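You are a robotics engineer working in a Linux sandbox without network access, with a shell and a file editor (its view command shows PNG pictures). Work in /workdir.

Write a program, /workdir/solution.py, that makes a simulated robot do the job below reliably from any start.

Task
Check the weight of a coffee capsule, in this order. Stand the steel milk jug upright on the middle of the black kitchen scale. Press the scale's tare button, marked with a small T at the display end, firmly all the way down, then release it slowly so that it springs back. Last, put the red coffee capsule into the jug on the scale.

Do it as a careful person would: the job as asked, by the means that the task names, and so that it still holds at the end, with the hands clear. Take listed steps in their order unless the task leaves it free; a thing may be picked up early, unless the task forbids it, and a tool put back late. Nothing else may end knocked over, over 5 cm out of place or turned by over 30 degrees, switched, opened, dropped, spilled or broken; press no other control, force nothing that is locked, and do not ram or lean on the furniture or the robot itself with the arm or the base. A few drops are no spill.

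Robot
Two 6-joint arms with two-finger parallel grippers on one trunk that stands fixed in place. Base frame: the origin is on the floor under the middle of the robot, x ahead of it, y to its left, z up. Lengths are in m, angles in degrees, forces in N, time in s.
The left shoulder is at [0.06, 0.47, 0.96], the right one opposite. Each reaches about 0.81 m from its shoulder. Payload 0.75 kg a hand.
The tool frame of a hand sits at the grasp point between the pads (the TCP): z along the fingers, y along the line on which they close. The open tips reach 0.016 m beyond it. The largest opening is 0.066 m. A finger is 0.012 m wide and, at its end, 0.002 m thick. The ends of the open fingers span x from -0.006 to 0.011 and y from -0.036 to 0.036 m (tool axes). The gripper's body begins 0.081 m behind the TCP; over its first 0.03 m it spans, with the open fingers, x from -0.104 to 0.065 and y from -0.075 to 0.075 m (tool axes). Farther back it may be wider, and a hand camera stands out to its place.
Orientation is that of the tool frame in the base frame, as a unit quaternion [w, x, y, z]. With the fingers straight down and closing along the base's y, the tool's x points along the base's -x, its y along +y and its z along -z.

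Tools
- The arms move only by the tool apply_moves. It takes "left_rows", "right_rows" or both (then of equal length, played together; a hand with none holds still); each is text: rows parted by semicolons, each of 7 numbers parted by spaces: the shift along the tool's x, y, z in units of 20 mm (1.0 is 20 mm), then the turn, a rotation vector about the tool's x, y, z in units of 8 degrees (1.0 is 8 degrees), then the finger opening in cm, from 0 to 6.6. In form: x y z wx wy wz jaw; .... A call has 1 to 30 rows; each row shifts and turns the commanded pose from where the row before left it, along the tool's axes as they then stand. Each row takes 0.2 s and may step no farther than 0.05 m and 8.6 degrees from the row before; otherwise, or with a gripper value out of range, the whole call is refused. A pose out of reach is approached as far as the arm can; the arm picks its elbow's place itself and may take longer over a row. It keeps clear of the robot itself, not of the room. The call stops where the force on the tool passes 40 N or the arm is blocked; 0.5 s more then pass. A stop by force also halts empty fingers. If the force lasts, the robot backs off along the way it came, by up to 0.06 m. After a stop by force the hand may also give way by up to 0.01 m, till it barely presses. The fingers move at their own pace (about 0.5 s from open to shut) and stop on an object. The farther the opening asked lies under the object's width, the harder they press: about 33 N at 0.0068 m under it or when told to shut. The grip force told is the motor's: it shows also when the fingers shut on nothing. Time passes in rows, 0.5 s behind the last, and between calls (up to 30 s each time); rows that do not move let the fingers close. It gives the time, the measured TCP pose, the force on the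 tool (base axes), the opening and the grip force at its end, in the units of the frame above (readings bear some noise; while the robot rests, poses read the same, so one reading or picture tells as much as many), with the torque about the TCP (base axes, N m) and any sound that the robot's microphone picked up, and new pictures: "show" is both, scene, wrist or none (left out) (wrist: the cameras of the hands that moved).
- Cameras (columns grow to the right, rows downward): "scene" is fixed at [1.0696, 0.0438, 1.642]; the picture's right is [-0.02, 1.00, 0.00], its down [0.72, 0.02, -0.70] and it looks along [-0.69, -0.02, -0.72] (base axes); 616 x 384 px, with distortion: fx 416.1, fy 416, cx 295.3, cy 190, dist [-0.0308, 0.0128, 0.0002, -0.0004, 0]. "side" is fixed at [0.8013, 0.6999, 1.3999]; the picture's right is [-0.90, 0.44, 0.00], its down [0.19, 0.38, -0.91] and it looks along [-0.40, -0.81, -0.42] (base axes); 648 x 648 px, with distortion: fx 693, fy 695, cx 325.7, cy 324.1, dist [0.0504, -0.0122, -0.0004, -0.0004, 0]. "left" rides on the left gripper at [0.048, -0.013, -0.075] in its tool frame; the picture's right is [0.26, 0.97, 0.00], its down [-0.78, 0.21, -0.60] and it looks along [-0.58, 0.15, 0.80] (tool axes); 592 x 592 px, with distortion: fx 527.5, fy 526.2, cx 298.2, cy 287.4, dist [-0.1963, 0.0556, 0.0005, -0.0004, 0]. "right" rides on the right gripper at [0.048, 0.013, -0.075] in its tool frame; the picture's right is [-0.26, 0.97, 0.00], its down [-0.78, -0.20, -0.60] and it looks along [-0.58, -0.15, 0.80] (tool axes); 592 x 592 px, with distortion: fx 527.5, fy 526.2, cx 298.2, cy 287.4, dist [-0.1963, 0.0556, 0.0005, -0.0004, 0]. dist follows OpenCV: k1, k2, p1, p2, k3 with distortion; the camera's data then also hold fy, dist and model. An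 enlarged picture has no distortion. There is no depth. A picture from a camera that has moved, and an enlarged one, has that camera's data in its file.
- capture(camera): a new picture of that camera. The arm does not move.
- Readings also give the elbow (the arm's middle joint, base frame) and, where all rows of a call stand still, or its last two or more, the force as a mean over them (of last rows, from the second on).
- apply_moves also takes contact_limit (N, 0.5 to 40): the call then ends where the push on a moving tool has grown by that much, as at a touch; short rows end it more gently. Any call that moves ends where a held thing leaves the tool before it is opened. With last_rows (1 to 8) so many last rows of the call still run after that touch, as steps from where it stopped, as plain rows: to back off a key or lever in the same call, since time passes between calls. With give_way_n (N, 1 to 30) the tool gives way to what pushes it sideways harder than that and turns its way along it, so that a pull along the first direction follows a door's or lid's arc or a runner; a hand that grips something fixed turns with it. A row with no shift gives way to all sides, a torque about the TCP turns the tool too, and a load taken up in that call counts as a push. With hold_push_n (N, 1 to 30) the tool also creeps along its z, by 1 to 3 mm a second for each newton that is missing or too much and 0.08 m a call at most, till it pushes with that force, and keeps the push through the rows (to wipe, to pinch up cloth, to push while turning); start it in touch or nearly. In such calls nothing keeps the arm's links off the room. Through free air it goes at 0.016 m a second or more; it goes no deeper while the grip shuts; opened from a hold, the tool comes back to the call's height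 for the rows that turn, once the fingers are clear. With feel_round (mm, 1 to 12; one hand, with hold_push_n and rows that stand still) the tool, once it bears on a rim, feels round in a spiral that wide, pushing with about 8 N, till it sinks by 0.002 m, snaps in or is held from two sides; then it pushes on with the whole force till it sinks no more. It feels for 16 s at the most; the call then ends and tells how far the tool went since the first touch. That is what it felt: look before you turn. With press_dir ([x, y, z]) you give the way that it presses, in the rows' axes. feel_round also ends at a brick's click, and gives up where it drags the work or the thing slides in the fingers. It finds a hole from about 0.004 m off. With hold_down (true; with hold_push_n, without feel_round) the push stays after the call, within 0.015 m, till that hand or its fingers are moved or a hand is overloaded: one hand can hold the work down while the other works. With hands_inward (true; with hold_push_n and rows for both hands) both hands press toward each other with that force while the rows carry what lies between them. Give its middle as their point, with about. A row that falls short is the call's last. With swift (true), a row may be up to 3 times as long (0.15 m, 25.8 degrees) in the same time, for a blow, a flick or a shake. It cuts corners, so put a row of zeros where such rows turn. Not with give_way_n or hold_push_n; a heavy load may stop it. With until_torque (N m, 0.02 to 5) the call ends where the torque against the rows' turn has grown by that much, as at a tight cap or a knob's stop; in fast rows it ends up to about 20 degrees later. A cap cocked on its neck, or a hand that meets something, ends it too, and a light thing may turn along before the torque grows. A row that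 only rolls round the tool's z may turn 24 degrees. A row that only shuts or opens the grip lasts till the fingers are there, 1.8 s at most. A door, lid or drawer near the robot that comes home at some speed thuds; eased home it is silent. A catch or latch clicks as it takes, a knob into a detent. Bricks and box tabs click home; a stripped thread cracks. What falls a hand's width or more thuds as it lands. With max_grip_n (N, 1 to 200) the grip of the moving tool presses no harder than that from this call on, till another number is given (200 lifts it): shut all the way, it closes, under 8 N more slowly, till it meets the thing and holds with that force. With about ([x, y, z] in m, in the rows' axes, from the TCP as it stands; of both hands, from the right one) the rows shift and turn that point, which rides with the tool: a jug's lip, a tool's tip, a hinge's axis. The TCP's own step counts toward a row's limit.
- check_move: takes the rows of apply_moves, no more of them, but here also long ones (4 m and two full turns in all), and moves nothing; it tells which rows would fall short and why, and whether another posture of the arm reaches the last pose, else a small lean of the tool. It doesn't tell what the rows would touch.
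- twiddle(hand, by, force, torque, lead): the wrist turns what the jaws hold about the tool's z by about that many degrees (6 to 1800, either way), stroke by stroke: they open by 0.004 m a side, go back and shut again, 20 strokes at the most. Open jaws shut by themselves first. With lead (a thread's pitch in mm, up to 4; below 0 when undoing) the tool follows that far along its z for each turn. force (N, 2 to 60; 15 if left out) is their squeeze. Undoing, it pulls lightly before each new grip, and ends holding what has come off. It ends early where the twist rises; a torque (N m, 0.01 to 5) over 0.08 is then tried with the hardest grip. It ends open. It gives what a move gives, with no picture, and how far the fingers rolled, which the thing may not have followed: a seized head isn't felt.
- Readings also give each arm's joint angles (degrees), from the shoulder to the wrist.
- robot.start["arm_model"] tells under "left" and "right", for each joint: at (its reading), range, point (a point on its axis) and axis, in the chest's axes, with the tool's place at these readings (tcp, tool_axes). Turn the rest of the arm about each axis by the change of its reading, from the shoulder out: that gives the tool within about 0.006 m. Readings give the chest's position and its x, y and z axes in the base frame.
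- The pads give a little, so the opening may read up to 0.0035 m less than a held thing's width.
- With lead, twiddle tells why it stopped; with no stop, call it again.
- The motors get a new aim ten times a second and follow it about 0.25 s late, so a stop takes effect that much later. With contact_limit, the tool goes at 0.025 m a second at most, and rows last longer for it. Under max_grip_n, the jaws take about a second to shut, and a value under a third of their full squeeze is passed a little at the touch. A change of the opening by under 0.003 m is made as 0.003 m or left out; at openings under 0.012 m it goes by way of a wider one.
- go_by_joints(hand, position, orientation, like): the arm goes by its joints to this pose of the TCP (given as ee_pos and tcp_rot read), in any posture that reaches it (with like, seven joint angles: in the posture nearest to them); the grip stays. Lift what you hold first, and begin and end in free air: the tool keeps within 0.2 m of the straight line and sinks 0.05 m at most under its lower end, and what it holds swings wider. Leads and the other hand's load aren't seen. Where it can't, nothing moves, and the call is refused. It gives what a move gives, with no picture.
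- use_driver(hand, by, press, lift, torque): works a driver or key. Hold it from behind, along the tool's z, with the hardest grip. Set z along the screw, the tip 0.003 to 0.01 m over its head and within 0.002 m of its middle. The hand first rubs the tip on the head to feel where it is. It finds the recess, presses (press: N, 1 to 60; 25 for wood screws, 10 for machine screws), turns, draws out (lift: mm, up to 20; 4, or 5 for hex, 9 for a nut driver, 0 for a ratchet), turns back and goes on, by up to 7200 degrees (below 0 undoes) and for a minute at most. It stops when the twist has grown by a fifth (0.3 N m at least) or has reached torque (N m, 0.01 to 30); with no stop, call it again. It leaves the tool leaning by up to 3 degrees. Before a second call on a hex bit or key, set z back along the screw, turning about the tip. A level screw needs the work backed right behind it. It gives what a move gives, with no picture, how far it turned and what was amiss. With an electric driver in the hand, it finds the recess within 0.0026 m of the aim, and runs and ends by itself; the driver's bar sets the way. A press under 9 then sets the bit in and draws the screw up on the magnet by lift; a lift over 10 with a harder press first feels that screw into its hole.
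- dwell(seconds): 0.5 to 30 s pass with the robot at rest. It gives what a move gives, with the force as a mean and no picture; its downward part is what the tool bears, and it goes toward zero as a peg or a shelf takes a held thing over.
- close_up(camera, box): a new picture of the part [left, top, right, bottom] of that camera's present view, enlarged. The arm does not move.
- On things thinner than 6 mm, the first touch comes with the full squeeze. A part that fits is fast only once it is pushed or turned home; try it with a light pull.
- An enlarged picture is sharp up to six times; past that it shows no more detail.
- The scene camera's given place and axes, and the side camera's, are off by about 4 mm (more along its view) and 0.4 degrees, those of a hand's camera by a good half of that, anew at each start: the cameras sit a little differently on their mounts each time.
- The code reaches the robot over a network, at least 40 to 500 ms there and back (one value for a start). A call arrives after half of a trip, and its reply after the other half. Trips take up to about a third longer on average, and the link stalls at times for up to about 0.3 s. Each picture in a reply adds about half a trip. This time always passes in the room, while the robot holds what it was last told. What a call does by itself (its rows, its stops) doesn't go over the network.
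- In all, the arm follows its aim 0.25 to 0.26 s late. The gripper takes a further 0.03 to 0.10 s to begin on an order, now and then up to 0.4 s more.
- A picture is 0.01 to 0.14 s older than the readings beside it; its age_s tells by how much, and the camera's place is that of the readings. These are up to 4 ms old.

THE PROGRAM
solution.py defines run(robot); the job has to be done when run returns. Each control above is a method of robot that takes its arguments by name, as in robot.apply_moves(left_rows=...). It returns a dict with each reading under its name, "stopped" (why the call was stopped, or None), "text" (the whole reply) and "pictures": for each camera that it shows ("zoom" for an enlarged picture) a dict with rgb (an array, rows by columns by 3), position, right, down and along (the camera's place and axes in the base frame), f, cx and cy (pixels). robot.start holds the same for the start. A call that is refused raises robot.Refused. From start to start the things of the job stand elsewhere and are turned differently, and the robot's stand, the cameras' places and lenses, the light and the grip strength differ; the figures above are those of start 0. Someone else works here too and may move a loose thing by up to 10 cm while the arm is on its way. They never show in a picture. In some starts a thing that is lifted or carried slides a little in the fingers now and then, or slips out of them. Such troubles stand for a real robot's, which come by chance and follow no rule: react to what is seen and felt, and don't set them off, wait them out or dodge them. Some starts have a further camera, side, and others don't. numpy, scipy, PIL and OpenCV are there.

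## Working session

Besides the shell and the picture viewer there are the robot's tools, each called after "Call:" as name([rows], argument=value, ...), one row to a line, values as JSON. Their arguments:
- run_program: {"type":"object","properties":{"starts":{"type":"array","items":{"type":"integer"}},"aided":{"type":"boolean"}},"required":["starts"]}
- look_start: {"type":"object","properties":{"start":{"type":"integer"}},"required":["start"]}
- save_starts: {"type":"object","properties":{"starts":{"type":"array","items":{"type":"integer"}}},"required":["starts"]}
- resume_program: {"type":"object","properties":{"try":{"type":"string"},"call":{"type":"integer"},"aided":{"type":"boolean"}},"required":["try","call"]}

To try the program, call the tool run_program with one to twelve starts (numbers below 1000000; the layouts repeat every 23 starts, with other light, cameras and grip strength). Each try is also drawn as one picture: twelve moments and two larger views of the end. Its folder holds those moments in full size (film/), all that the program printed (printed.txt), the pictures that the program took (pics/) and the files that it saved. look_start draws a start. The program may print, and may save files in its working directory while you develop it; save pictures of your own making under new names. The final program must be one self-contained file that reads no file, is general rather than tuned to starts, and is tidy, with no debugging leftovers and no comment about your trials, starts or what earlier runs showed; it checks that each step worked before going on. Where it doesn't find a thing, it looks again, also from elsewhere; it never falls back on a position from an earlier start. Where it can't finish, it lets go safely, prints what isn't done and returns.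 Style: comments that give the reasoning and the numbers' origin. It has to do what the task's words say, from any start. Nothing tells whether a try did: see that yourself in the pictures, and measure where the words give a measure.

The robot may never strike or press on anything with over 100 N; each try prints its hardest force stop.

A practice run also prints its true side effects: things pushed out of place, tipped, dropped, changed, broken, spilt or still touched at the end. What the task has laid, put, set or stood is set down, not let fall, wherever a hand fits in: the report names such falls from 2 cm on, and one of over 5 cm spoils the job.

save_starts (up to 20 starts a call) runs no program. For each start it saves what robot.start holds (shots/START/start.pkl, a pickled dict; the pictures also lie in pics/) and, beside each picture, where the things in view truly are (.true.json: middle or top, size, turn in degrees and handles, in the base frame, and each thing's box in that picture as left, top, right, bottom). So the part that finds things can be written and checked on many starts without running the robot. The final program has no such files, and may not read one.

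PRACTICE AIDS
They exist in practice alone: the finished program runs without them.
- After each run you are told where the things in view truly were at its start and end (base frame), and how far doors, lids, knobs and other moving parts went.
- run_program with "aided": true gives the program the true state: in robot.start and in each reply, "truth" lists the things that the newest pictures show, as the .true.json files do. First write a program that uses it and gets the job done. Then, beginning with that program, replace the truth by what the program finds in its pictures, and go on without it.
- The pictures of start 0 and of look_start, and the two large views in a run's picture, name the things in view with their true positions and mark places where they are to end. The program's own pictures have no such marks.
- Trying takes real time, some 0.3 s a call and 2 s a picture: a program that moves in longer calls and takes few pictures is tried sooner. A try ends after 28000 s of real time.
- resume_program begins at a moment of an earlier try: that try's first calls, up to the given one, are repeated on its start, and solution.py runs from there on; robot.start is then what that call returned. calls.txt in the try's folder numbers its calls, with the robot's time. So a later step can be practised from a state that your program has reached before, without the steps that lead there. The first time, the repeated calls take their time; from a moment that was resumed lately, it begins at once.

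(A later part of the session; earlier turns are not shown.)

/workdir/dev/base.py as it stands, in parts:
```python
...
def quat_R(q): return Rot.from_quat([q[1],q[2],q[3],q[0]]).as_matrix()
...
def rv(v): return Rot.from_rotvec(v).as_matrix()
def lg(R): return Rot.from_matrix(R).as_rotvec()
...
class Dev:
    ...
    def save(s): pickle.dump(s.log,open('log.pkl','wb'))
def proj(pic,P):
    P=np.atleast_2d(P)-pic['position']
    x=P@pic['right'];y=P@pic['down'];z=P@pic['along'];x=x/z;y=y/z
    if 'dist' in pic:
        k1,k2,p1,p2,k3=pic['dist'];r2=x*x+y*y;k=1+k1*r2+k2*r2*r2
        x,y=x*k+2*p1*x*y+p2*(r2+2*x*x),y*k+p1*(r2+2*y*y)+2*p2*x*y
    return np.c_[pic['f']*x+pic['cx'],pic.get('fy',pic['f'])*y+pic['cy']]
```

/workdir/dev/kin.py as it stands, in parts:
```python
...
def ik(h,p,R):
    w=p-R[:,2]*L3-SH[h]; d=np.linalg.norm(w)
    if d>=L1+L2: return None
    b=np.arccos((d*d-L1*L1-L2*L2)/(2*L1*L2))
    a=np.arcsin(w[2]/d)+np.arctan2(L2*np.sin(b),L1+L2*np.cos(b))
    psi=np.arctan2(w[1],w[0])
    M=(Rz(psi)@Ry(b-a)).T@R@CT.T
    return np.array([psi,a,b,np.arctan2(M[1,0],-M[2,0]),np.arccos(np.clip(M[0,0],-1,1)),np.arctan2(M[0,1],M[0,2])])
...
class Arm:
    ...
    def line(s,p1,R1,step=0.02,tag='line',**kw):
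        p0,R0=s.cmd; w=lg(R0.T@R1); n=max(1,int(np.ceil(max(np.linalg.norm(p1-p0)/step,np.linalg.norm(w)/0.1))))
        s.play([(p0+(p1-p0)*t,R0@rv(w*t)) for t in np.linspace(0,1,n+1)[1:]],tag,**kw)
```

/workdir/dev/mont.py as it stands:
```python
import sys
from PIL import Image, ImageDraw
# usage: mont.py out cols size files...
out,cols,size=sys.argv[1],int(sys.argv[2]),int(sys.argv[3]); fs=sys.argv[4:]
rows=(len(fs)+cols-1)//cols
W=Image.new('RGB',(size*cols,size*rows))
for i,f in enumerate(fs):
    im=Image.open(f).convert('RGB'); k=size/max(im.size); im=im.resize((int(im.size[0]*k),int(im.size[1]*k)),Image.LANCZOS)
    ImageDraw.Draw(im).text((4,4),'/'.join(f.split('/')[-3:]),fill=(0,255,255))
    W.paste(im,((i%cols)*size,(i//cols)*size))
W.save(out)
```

```bash
cd /workdir; cat dev/base.py dev/kin.py > dev/lib0.py; cat > dev/fric.py <<'E'
from lib0 import *
import glob
np.set_printoptions(linewidth=200,suppress=True,precision=2)
rows=[]
for f in sorted(glob.glob('../runs/005_*/log.pkl')):
    L=pickle.load(open(f,'rb')); prev={}
    D=[]
    for e in L[1:]:
        tag,r,h,cmd=e
        p,R=np.array(r[h+'_ee_pos']),quat_R(r[h+'_tcp_rot'])
        qm=ik(h,p,R); qc=ik(h,*cmd)
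        J=np.array(r[h+'_joint angles'])[[0,1,3,4,5,6]]
        sg=-1 if h=='left' else 1
        qj=np.array([sg*J[0],78.77-J[1],J[2]-11.31,J[3],J[4],J[5]])
        if h in prev:
            D.append((h,np.degrees(qc),np.degrees(qm),np.degrees(prev[h][0]),np.degrees(prev[h][1]),qj))
        prev[h]=(qc,qm)
    rows.append(D)
for d in rows[0][::6]: print(d[0],d[2],d[5])
W=np.full((900,1500,3),255,np.uint8)
col=[(255,0,0),(0,160,0),(0,0,255),(0,0,0)]
for j in range(6):
    ox,oy=(j%3)*500+250,(j//3)*450+225
    cv2.line(W,(ox-240,oy),(ox+240,oy),(180,)*3);cv2.line(W,(ox,oy-200),(ox,oy+200),(180,)*3)
    for g in range(-3,4): cv2.line(W,(ox-5,oy-g*65),(ox+5,oy-g*65),(0,)*3)
    for k,D in enumerate(rows):
        for h,qc,qm,pc,pm,qj in D:
            x=np.clip(qm[j]-pm[j],-5.5,5.5)
            cv2.circle(W,(int(ox+x*40),int(oy-(qm[j]-qc[j])*65)),3,col[k],-1 if h=='left' else 1)
cv2.imwrite('m1.png',W)
E
cd dev; python3 fric.py; cd ..; P=runs/005_start0/pics; ls $P | grep png | wc -l;  python3 dev/mont.py dev/m0.png 6 300 $(ls $P/*_left.png | sed -n '2~2p' | head -12) $(ls $P/*_right.png | tail -8) $(ls runs/005_start3/pics/*_right.png | tail -4)
```

```text
left [-33.34  72.75  73.12   4.21  62.94 -23.28] [-33.3   72.67  72.99  -4.2   63.    23.2 ]
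left [-31.11  60.93  58.38   2.48  72.74 -13.91] [-31.1   60.87  58.29  -2.5   72.8   13.9 ]
left [-34.4   52.5   48.15  25.02  68.17 106.02] [ -34.4    52.47   48.09  -25.     68.1  -106.1 ]
left [ -13.46   56.72   54.53  -30.78   59.46 -125.93] [-13.4   56.77  54.49  30.9   59.4  125.7 ]
left [ -24.08   55.37   39.88   -3.25   68.65 -166.39] [-24.1   55.37  39.89   3.2   68.5  166.4 ]
left [-33.37  60.7   63.8   19.3   53.61 148.25] [ -33.4    60.67   63.79  -19.5    53.5  -148.1 ]
left [-36.22  62.39  62.14  17.86  53.29 150.2 ] [ -36.2    62.37   62.19  -17.9    53.1  -150.2 ]
right [43.91 61.1  56.55  0.6  89.59 15.56] [43.9  61.07 56.59  0.6  89.6  15.6 ]
right [ 29.35  89.9  109.38  51.16  32.15  89.11] [ 29.3   89.87 109.29  51.3   32.2   88.9 ]
40
```

View /workdir/dev/m0.png

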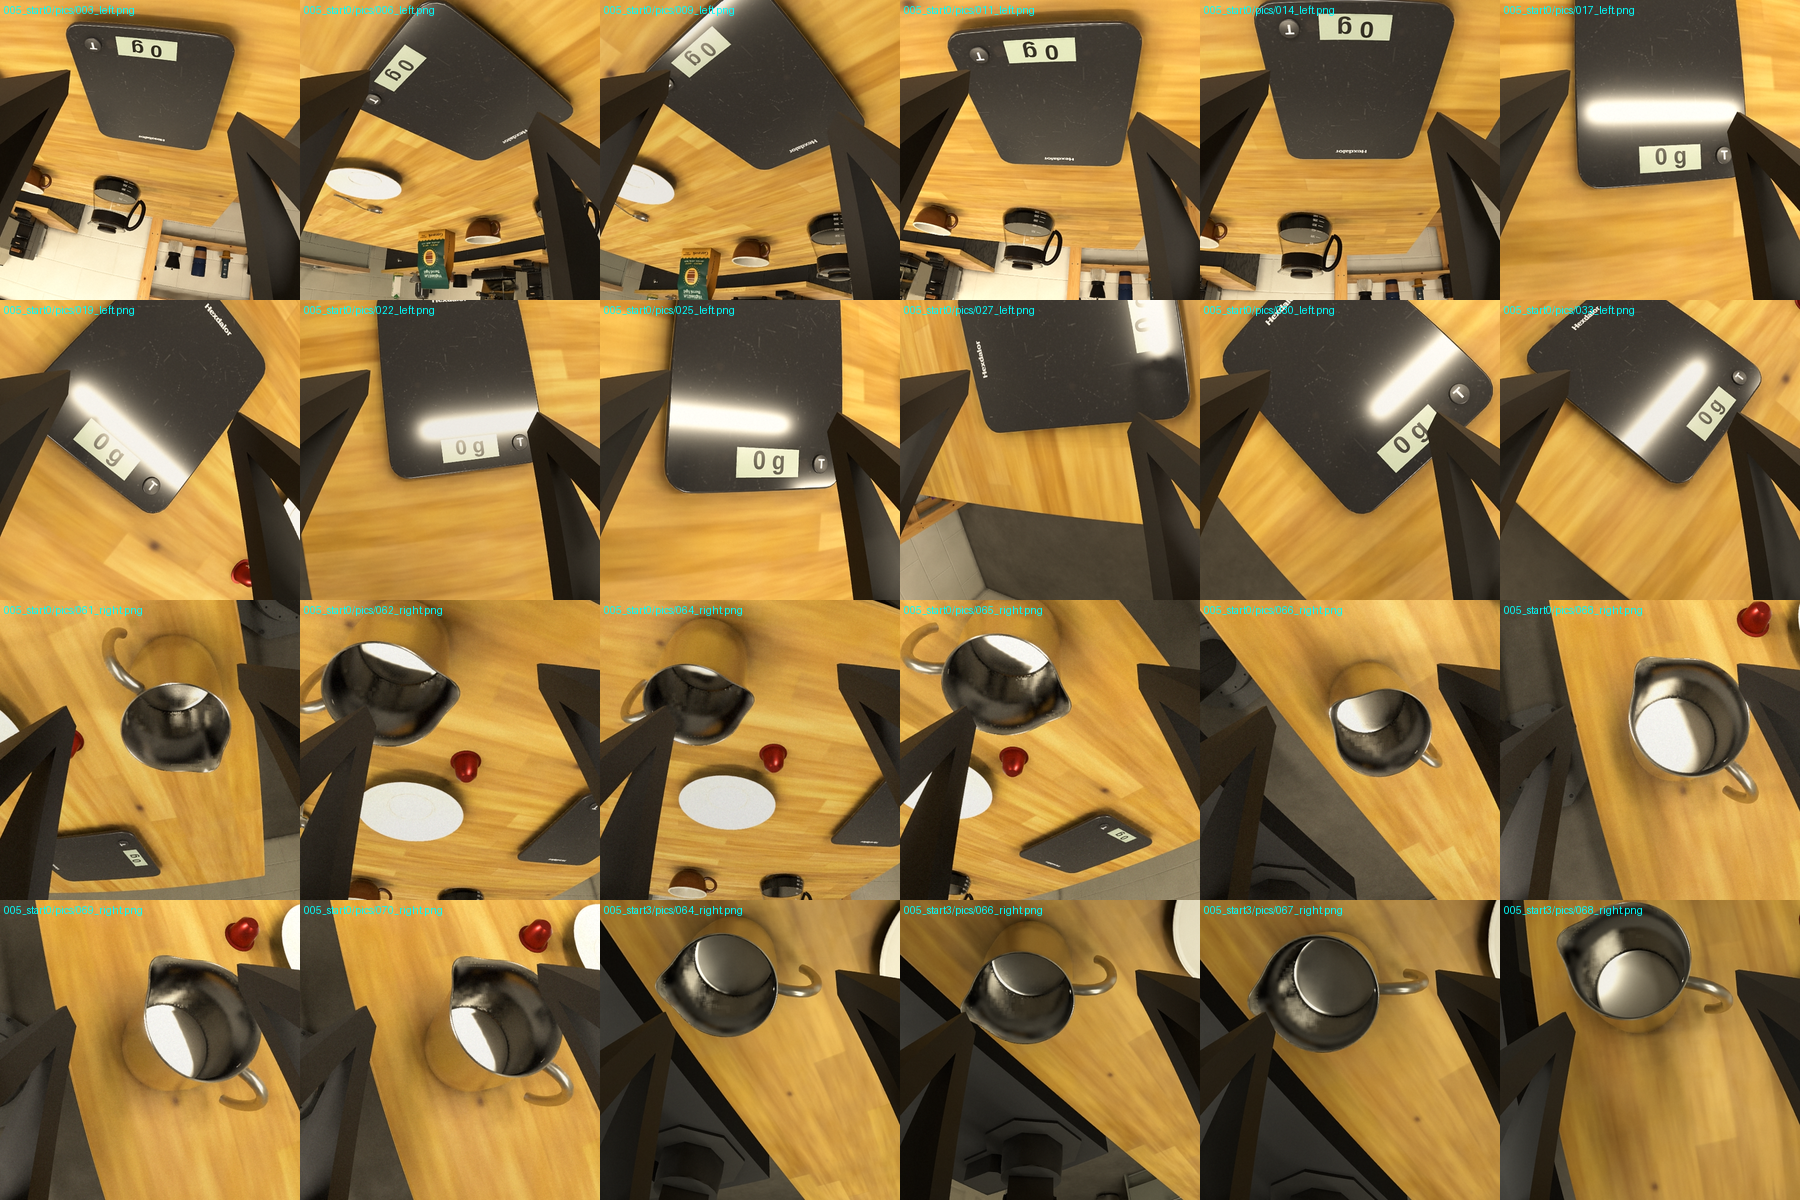

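View /workdir/dev/m1.png

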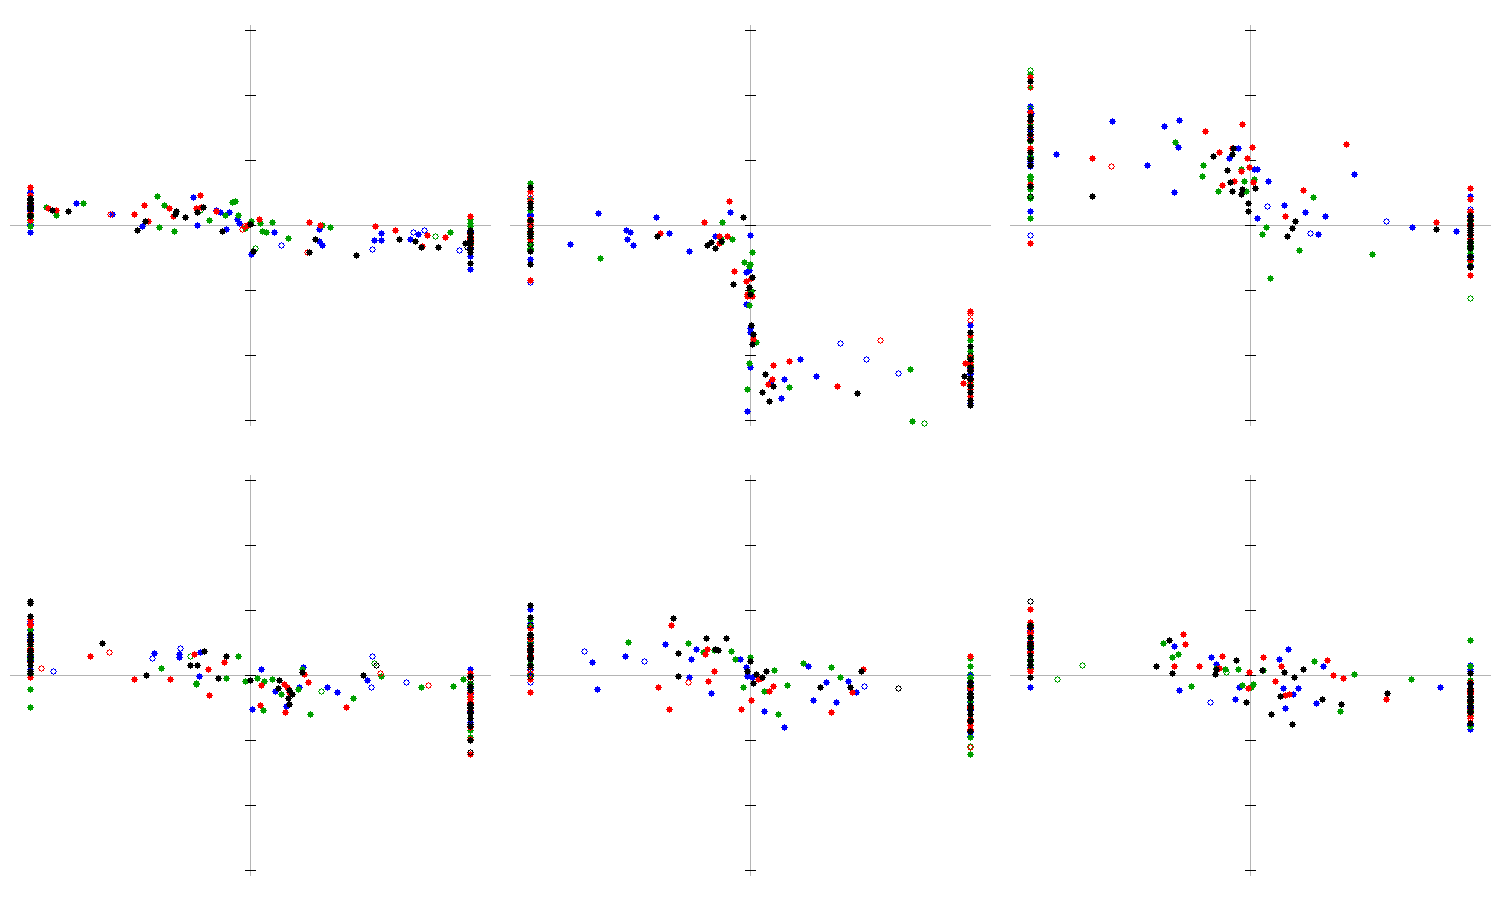

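```bash
cd /workdir/dev; cat > rect.py <<'E'
from lib0 import *
L=pickle.load(open('../runs/004_start0/log.pkl','rb'))
Z=[e for e in L if e[0].startswith('zoom')]
def rect(pic,c,z,half,res):
    u=np.arange(-half[0],half[0],res);v=np.arange(-half[1],half[1],res)
    X,Y=np.meshgrid(u,v); P=np.c_[X.ravel()+c[0],-Y.ravel()+c[1],np.full(X.size,z)]
    uv=proj(pic,P).astype(np.float32).reshape(*X.shape,2)
    return cv2.remap(pic['rgb'],uv[...,0],uv[...,1],cv2.INTER_CUBIC)
a=rect(Z[4][1]['pictures']['zoom'],(0.655,0.18),0.918,(0.13,0.105),0.00025)
b=rect(Z[3][1]['pictures']['zoom'],(0.655,0.18),0.918,(0.13,0.105),0.00025)
W=np.hstack([a,b[:,:500]])
for x in range(0,W.shape[1],40): cv2.line(W,(x,0),(x,8),(0,0,255))
cv2.imwrite('m0.png',W[...,::-1])
for im in (a,b):
    g=im.astype(float); m=((g[...,1]>150)&(g[...,2]>0.7*g[...,0])).astype(np.uint8); m[:,300:]=0
    n,lab,st,cen=cv2.connectedComponentsWithStats(m)
    for i in range(1,n):
        if st[i,4]>100:
            r=cv2.minAreaRect(np.argwhere(lab==i)[:,::-1].astype(np.float32)); print((np.array(r[0])-[520,420])*[.25,-.25],np.array(r[1])*.25,r[2])
m=(a[...,0].astype(int)-a[...,2]<30).astype(np.uint8); m=cv2.morphologyEx(m,cv2.MORPH_OPEN,np.ones((5,5)))
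n,lab,st,cen=cv2.connectedComponentsWithStats(m); i=lab[420,520]
r=cv2.minAreaRect(np.argwhere(lab==i)[:,::-1].astype(np.float32)); print((np.array(r[0])-[520,420])*[.25,-.25],np.array(r[1])*.25,r[2])
E
python3 rect.py; cd ..; python3 - <<'E'
from PIL import Image
a=Image.open('runs/005_start0/pics/011_left.png').crop((80,0,520,200)).resize((1320,600),Image.LANCZOS)
b=Image.open('runs/005_start0/pics/006_left.png').crop((150,0,590,200)).resize((1320,600),Image.LANCZOS)
W=Image.new('RGB',(1320,1200));W.paste(a,(0,0));W.paste(b,(0,600));W.resize((990,900)).save('dev/m1.png')
E
```

```text
[-94.375        1.62501526] [61.24999237 24.74999619] 90.0
[-116.875   24.5  ] [11.    0.75] 90.0
[-92.   11.5] [ 4. 11.] 90.0
[-116.875   -8.375] [23.75  0.75] 90.0
[-93.875  -7.375] [4.75 7.75] 90.0
[-117.     -44.875] [24.75  1.  ] 90.0
[-97.75 -54.  ] [12. 13.] 90.0
[-86.25   -0.125] [60.25 24.  ] 90.0
[-84.     9.75] [ 4.  10.5] 90.0
[-85.75  -8.75] [4.5 7.5] 90.0
[-87.25  -58.375] [7.75 9.  ] 90.0
[-2.37501526  1.00001526] [228.24996948 170.99996948] -0.0
```

View /workdir/dev/m0.png

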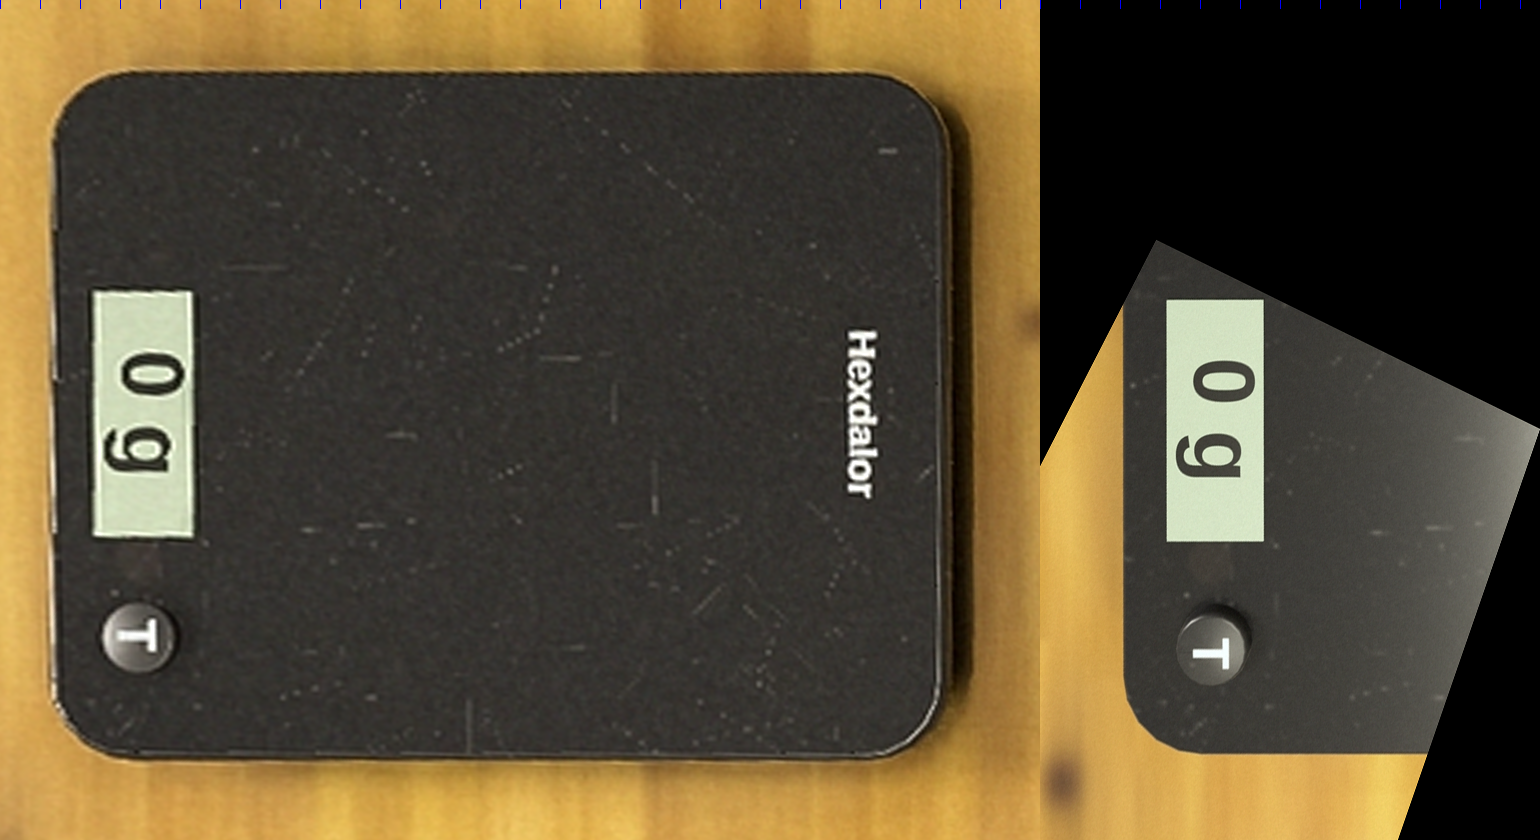

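View /workdir/dev/m1.png

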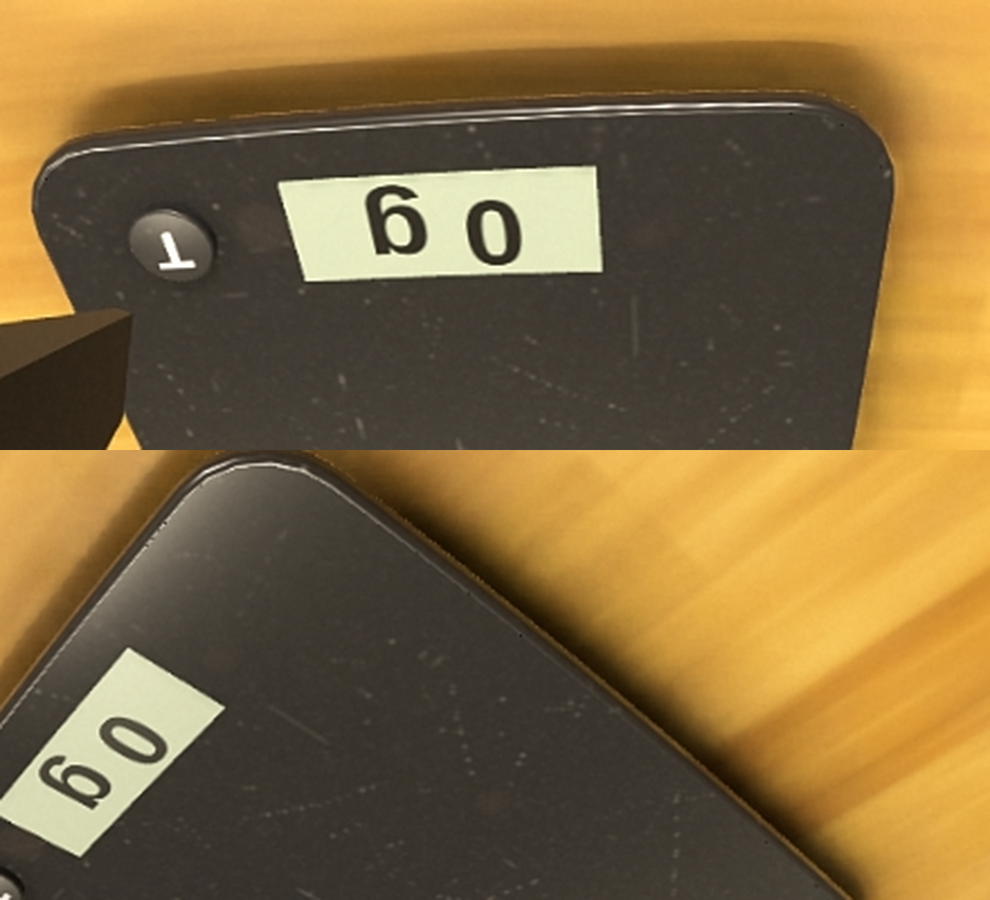

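```bash
cd /workdir/dev; cat > vis0.py <<'E'
from lib0 import *
from scipy.optimize import least_squares
np.set_printoptions(linewidth=200,suppress=True,precision=2)
def TT(R,p): T=np.eye(4);T[:3,:3]=R;T[:3,3]=p;return T
def inv(T): return TT(T[:3,:3].T,-T[:3,:3].T@T[:3,3])
def app(T,P): return P@T[:3,:3].T+T[:3,3]
def ex(v): return TT(rv(v[3:]),v[:3])
def lo(T): return np.r_[T[:3,3],lg(T[:3,:3])]
class View:
    def __init__(s,pic):
        s.rgb=pic['rgb']; U,_,V=np.linalg.svd(np.c_[pic['right'],pic['down'],pic['along']]); s.T=TT(U@V,pic['position'])
        s.f=np.array([pic['f'],pic.get('fy',pic['f'])]); s.c=np.array([pic['cx'],pic['cy']]); s.dist=pic.get('dist',np.zeros(5))
        g=cv2.GaussianBlur(s.rgb.astype(np.float32),(0,0),0.8); r,gr,b=g[...,0],g[...,1],g[...,2]
        s.ch={'wood':(r-b)/(r+b+60),'lum':np.sqrt(g.mean(2)/255),'red':(r-gr)/(r+gr+60)}
        s.ok=np.ones(s.rgb.shape[:2],np.float32)
    def px(s,P):
        x,y=P[...,0]/P[...,2],P[...,1]/P[...,2];k1,k2,p1,p2,k3=s.dist;r2=x*x+y*y;k=1+k1*r2+k2*r2*r2
        return np.stack([x*k+2*p1*x*y+p2*(r2+2*x*x),y*k+p1*(r2+2*y*y)+2*p2*x*y],-1)*s.f+s.c
def samp(im,uv,b=0): return cv2.remap(im,uv[...,0].astype(np.float32),uv[...,1].astype(np.float32),cv2.INTER_LINEAR,borderValue=b)
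def rrect(a,b,r,step):
    P=[];N=[]
    for k,(sx,sy) in enumerate([(1,1),(-1,1),(-1,-1),(1,-1)]):
        c=np.array([sx*(a-r),sy*(b-r)])
        if r>0:
            for t in (k+np.array([.2,.5,.8]))*np.pi/2:
                n=np.array([np.cos(t),np.sin(t)]);P.append(c+r*n);N.append(n)
        n=np.array([np.cos((k+1)*np.pi/2),np.sin((k+1)*np.pi/2)]);tt=np.array([-n[1],n[0]]);Ln=2*((a if k%2==0 else b)-r);m=int(Ln/step)
        for t in (np.arange(m)+.5)/m: P.append(c+r*n+tt*Ln*t);N.append(n)
    return np.array(P),np.array(N)
GT=0.004
def scale_edges(eye):
    P,N=rrect(.11,.085,.02,.005); near=((eye[:2]-P)*N).sum(1)>0
    a=np.c_[P,np.where(near,.018-GT,.018)]
    P2,N2=rrect(.012,.03,0,.003); b=np.c_[P2+[-.0868,0],np.full(len(P2),.0181)]
    z=lambda N:np.c_[N,np.zeros(len(N))]
    tg=lambda N:np.c_[-N[:,1],N[:,0],np.zeros(len(N))]
    return [(a,tg(N),z(N),'wood',1),(b,tg(N2),z(N2),'lum',-1)]
def match(v,T,edges,reach):
    out=[]
    for P,Tg,N,ch,sg in edges:
        u=v.px(app(T,P));t=v.px(app(T,P+Tg*1e-4))-u;n=np.c_[t[:,1],-t[:,0]];n/=np.linalg.norm(n,axis=1)[:,None]+1e-12
        n*=np.sign(((v.px(app(T,P+N*1e-4))-u)*n).sum(1))[:,None]
        k=np.arange(-reach-1,reach+2);g=u[:,None]+k[None,:,None]*n[:,None]
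        pr=samp(v.ch[ch],g);okk=samp(v.ok,g).min(1)>.5
        d=(pr[:,2:]-pr[:,:-2])*sg; i=np.clip(d.argmax(1),1,2*reach-1);r=np.arange(len(P))
        a,b,c=d[r,i-1],d[r,i],d[r,i+1];off=i-reach+np.clip(.5*(a-c)/np.minimum(a-2*b+c,-1e-6),-1,1)
        good=okk&(b>.06)
        out.append((P[good],n[good],(u+off[:,None]*n)[good],okk.sum()))
    return [np.concatenate([o[i] for o in out]) for i in range(3)]+[sum(o[3] for o in out)]
def fit(v,T,model,reaches,sig0=None):
    T0=T.copy(); sig0=np.array([.05,.05,.05,.1,.1,.2]) if sig0 is None else sig0
    for reach in reaches:
        P,n,q,nv=match(v,T,model(inv(T)[:3,3]),reach)
        for it in range(6):
            u=v.px(app(T,P));r=((q-u)*n).sum(1)
            J=np.stack([((v.px(app(T@ex(e*1e-5),P))-u)*n).sum(1)/1e-5 for e in np.eye(6)],1)
            c=max(reach*.7**it*.5,.7);w=1/(1+(r/c)**2)**2/c**2
            H=J.T@(J*w[:,None]);W=np.diag(1/sig0**2)
            T=T@ex(np.linalg.solve(H+W,J.T@(w*r)-W@lo(inv(T0)@T)))
    return T,H,(abs(r)<1.5).sum(),nv,(P,n,q,r)
def draw(v,T,model,m=None):
    im=v.rgb.copy()
    for e in model(inv(T)[:3,3]):
        for u in v.px(app(T,e[0])):
            if abs(u).max()<5000: cv2.circle(im,tuple(np.round(u*8).astype(int)),12,(0,255,0),-1,shift=3)
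    return im
def mont(ims,cols,size,name):
    rows=(len(ims)+cols-1)//cols;W=np.zeros((rows*size,cols*size,3),np.uint8)
    for i,im in enumerate(ims):
        k=size/max(im.shape[:2]);im=cv2.resize(im,None,fx=k,fy=k,interpolation=cv2.INTER_AREA)[:size,:size]
        W[(i//cols)*size:(i//cols)*size+im.shape[0],(i%cols)*size:(i%cols)*size+im.shape[1]]=im
    cv2.imwrite(name,W[...,::-1])
E
cat > err.py <<'E'
from vis0 import *
import glob
ims=[];ALL={}
for f in sorted(glob.glob('../runs/005_*/log.pkl')):
    L=pickle.load(open(f,'rb')); t={x['name']:x for x in L[0][1]['truth']}
    S=TT(np.eye(3),np.array(t['kitchen scale pan']['top'])-[.018,0,.018]); D=[]
    for e in L[1:]:
        if e[0]!='scale': continue
        r=e[1]; v=View(r['pictures']['left'])
        cv2.fillPoly(v.ok,[np.array([(0,155),(155,120),(155,200),(0,500)]),np.array([(465,200),(592,270),(592,592),(480,592),(430,260)])],0)
        T0=inv(v.T)@S;best=None
        for dx in (-.05,0,.05):
            for dy in (-.05,0,.05):
                try: o=fit(v,TT(rv([dx,dy,0]),0)@T0,scale_edges,[40,20,10,5,3])
                except Exception as ee: continue
                if best is None or o[2]>best[2]: best=o
        T=best[0]; true=S@inv(T); Th=TT(quat_R(r['left_tcp_rot']),r['left_ee_pos'])
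        q=ik('left',Th[:3,3],Th[:3,:3]); tool=true@inv(v.T)@Th
        D.append((q,Th,v.T,true,best[1],best[2]/best[3],S,e[3]))
        if f.endswith('start0/log.pkl'):
            print(np.degrees(q).round(0),best[2],best[3],'dp',(tool[:3,3]-Th[:3,3])*1000,'rot',np.degrees(lg(tool[:3,:3]@Th[:3,:3].T)))
            ims.append(draw(v,T,scale_edges))
    ALL[f]=D
pickle.dump(ALL,open('err.pkl','wb'))
mont(ims[::3],3,450,'m0.png')
E
time python3 err.py
```

```text
[-33.  73.  73.   4.  63. -23.] 169 186 dp [-5.15 -0.36  3.83] rot [ 1.99 -1.21 -2.26]
[-34.  65.  59.   6.  75. -14.] 158 174 dp [-4.85 -0.31  3.77] rot [ 1.56 -1.15 -2.15]
[-14.  59.  54. -15.  78.  48.] 132 151 dp [-2.86  5.44 -1.42] rot [ 0.48 -0.97 -2.26]
[-35.  68.  69.  11.  66. -12.] 134 164 dp [-3.17  1.32  1.18] rot [ 1.65 -1.24 -2.93]
[-18.  49.  35. -10.  92.  33.] 130 152 dp [-2.76  4.25  2.34] rot [ 0.83 -0.74 -2.19]
[-42.  46.  33.  17.  91. -39.] 164 173 dp [-4.9  -1.88  3.3 ] rot [ 1.82 -0.94 -2.32]
[-31.  61.  58.   2.  73. -14.] 140 158 dp [-4.26 -0.71  3.71] rot [ 1.77 -1.1  -2.27]
[-23.  63.  62.  -8.  70.   6.] 133 158 dp [-4.3   0.74  1.78] rot [ 1.46 -1.26 -2.29]
[-36.  42.  23.  10.  96. -22.] 123 145 dp [-3.74 -0.18  4.48] rot [ 1.28 -0.67 -2.25]
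[-35.  51.  53.  27.  60. 124.] 109 119 dp [-0.28  3.91  4.08] rot [ 0.58 -0.66 -1.8 ]
[-24.  61.  62.   1.  49. 165.] 118 128 dp [-0.64  6.07 -2.02] rot [ 0.1  -1.09 -2.02]
[-20.  55.  54.  -9.  55. 167.] 118 126 dp [-0.09  1.49  1.84] rot [ 2.01 -1.15 -2.25]
[-34.  52.  48.  25.  68. 106.] 113 141 dp [0.84 0.76 6.11] rot [ 2.2  -0.07 -2.21]
[-31.  52.  56.  17.  53. 150.] 106 116 dp [-1.05  4.06  2.53] rot [ 0.39 -1.3  -1.62]
[-29.  64.  61.  12.  53. 164.] 115 144 dp [0.07 8.97 0.96] rot [ 0.01 -1.   -1.78]
[-35.  57.  55.  28.  62. 115.] 110 137 dp [1.05 1.16 6.59] rot [ 2.27 -0.09 -2.2 ]
[-20.  64.  77. -12.  33. 167.] 113 123 dp [-1.11  2.38 -2.84] rot [ 0.88 -1.2  -2.16]
[-42.  61.  64.  43.  60. 110.] 100 146 dp [-0.14 -3.97  8.51] rot [ 3.37 -0.05 -1.76]
[ -13.   57.   55.  -31.   59. -126.] 123 128 dp [-1.7  -0.62  1.73] rot [ 2.22 -1.97 -2.1 ]
[ -27.   55.   53.   -2.   56. -147.] 104 113 dp [-0.09 -2.48  4.86] rot [ 2.64 -0.9  -1.96]
[ -20.   41.   32.  -19.   73. -116.] 97 99 dp [0.36 1.42 2.16] rot [ 0.93 -1.44 -1.94]
[  -7.   62.   65.  -45.   57. -111.] 139 140 dp [-1.83  1.37 -0.22] rot [ 1.69 -2.02 -2.03]
[-11.  59.  55. -37.  67. -90.] 135 162 dp [-1.47  1.37  0.63] rot [ 1.27 -1.89 -1.75]
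[ -21.   59.   51.  -17.   63. -125.] 119 146 dp [-0.73  4.64  2.02] rot [ 0.74 -1.58 -2.09]
[ -24.   55.   40.   -3.   69. -166.] 142 150 dp [-2.08  6.28  2.4 ] rot [ 0.9  -1.74 -1.82]
[ -21.   63.   72.  -18.   37. -147.] 115 115 dp [-1.21 -0.13  2.12] rot [ 2.05 -1.6  -2.11]
[ -17.   60.   62.  -28.   52. -119.] 116 124 dp [-2.67  2.37  0.09] rot [ 1.09 -2.19 -1.84]
real	0m50.668s
user	0m49.659s
sys	0m0.:00s
```

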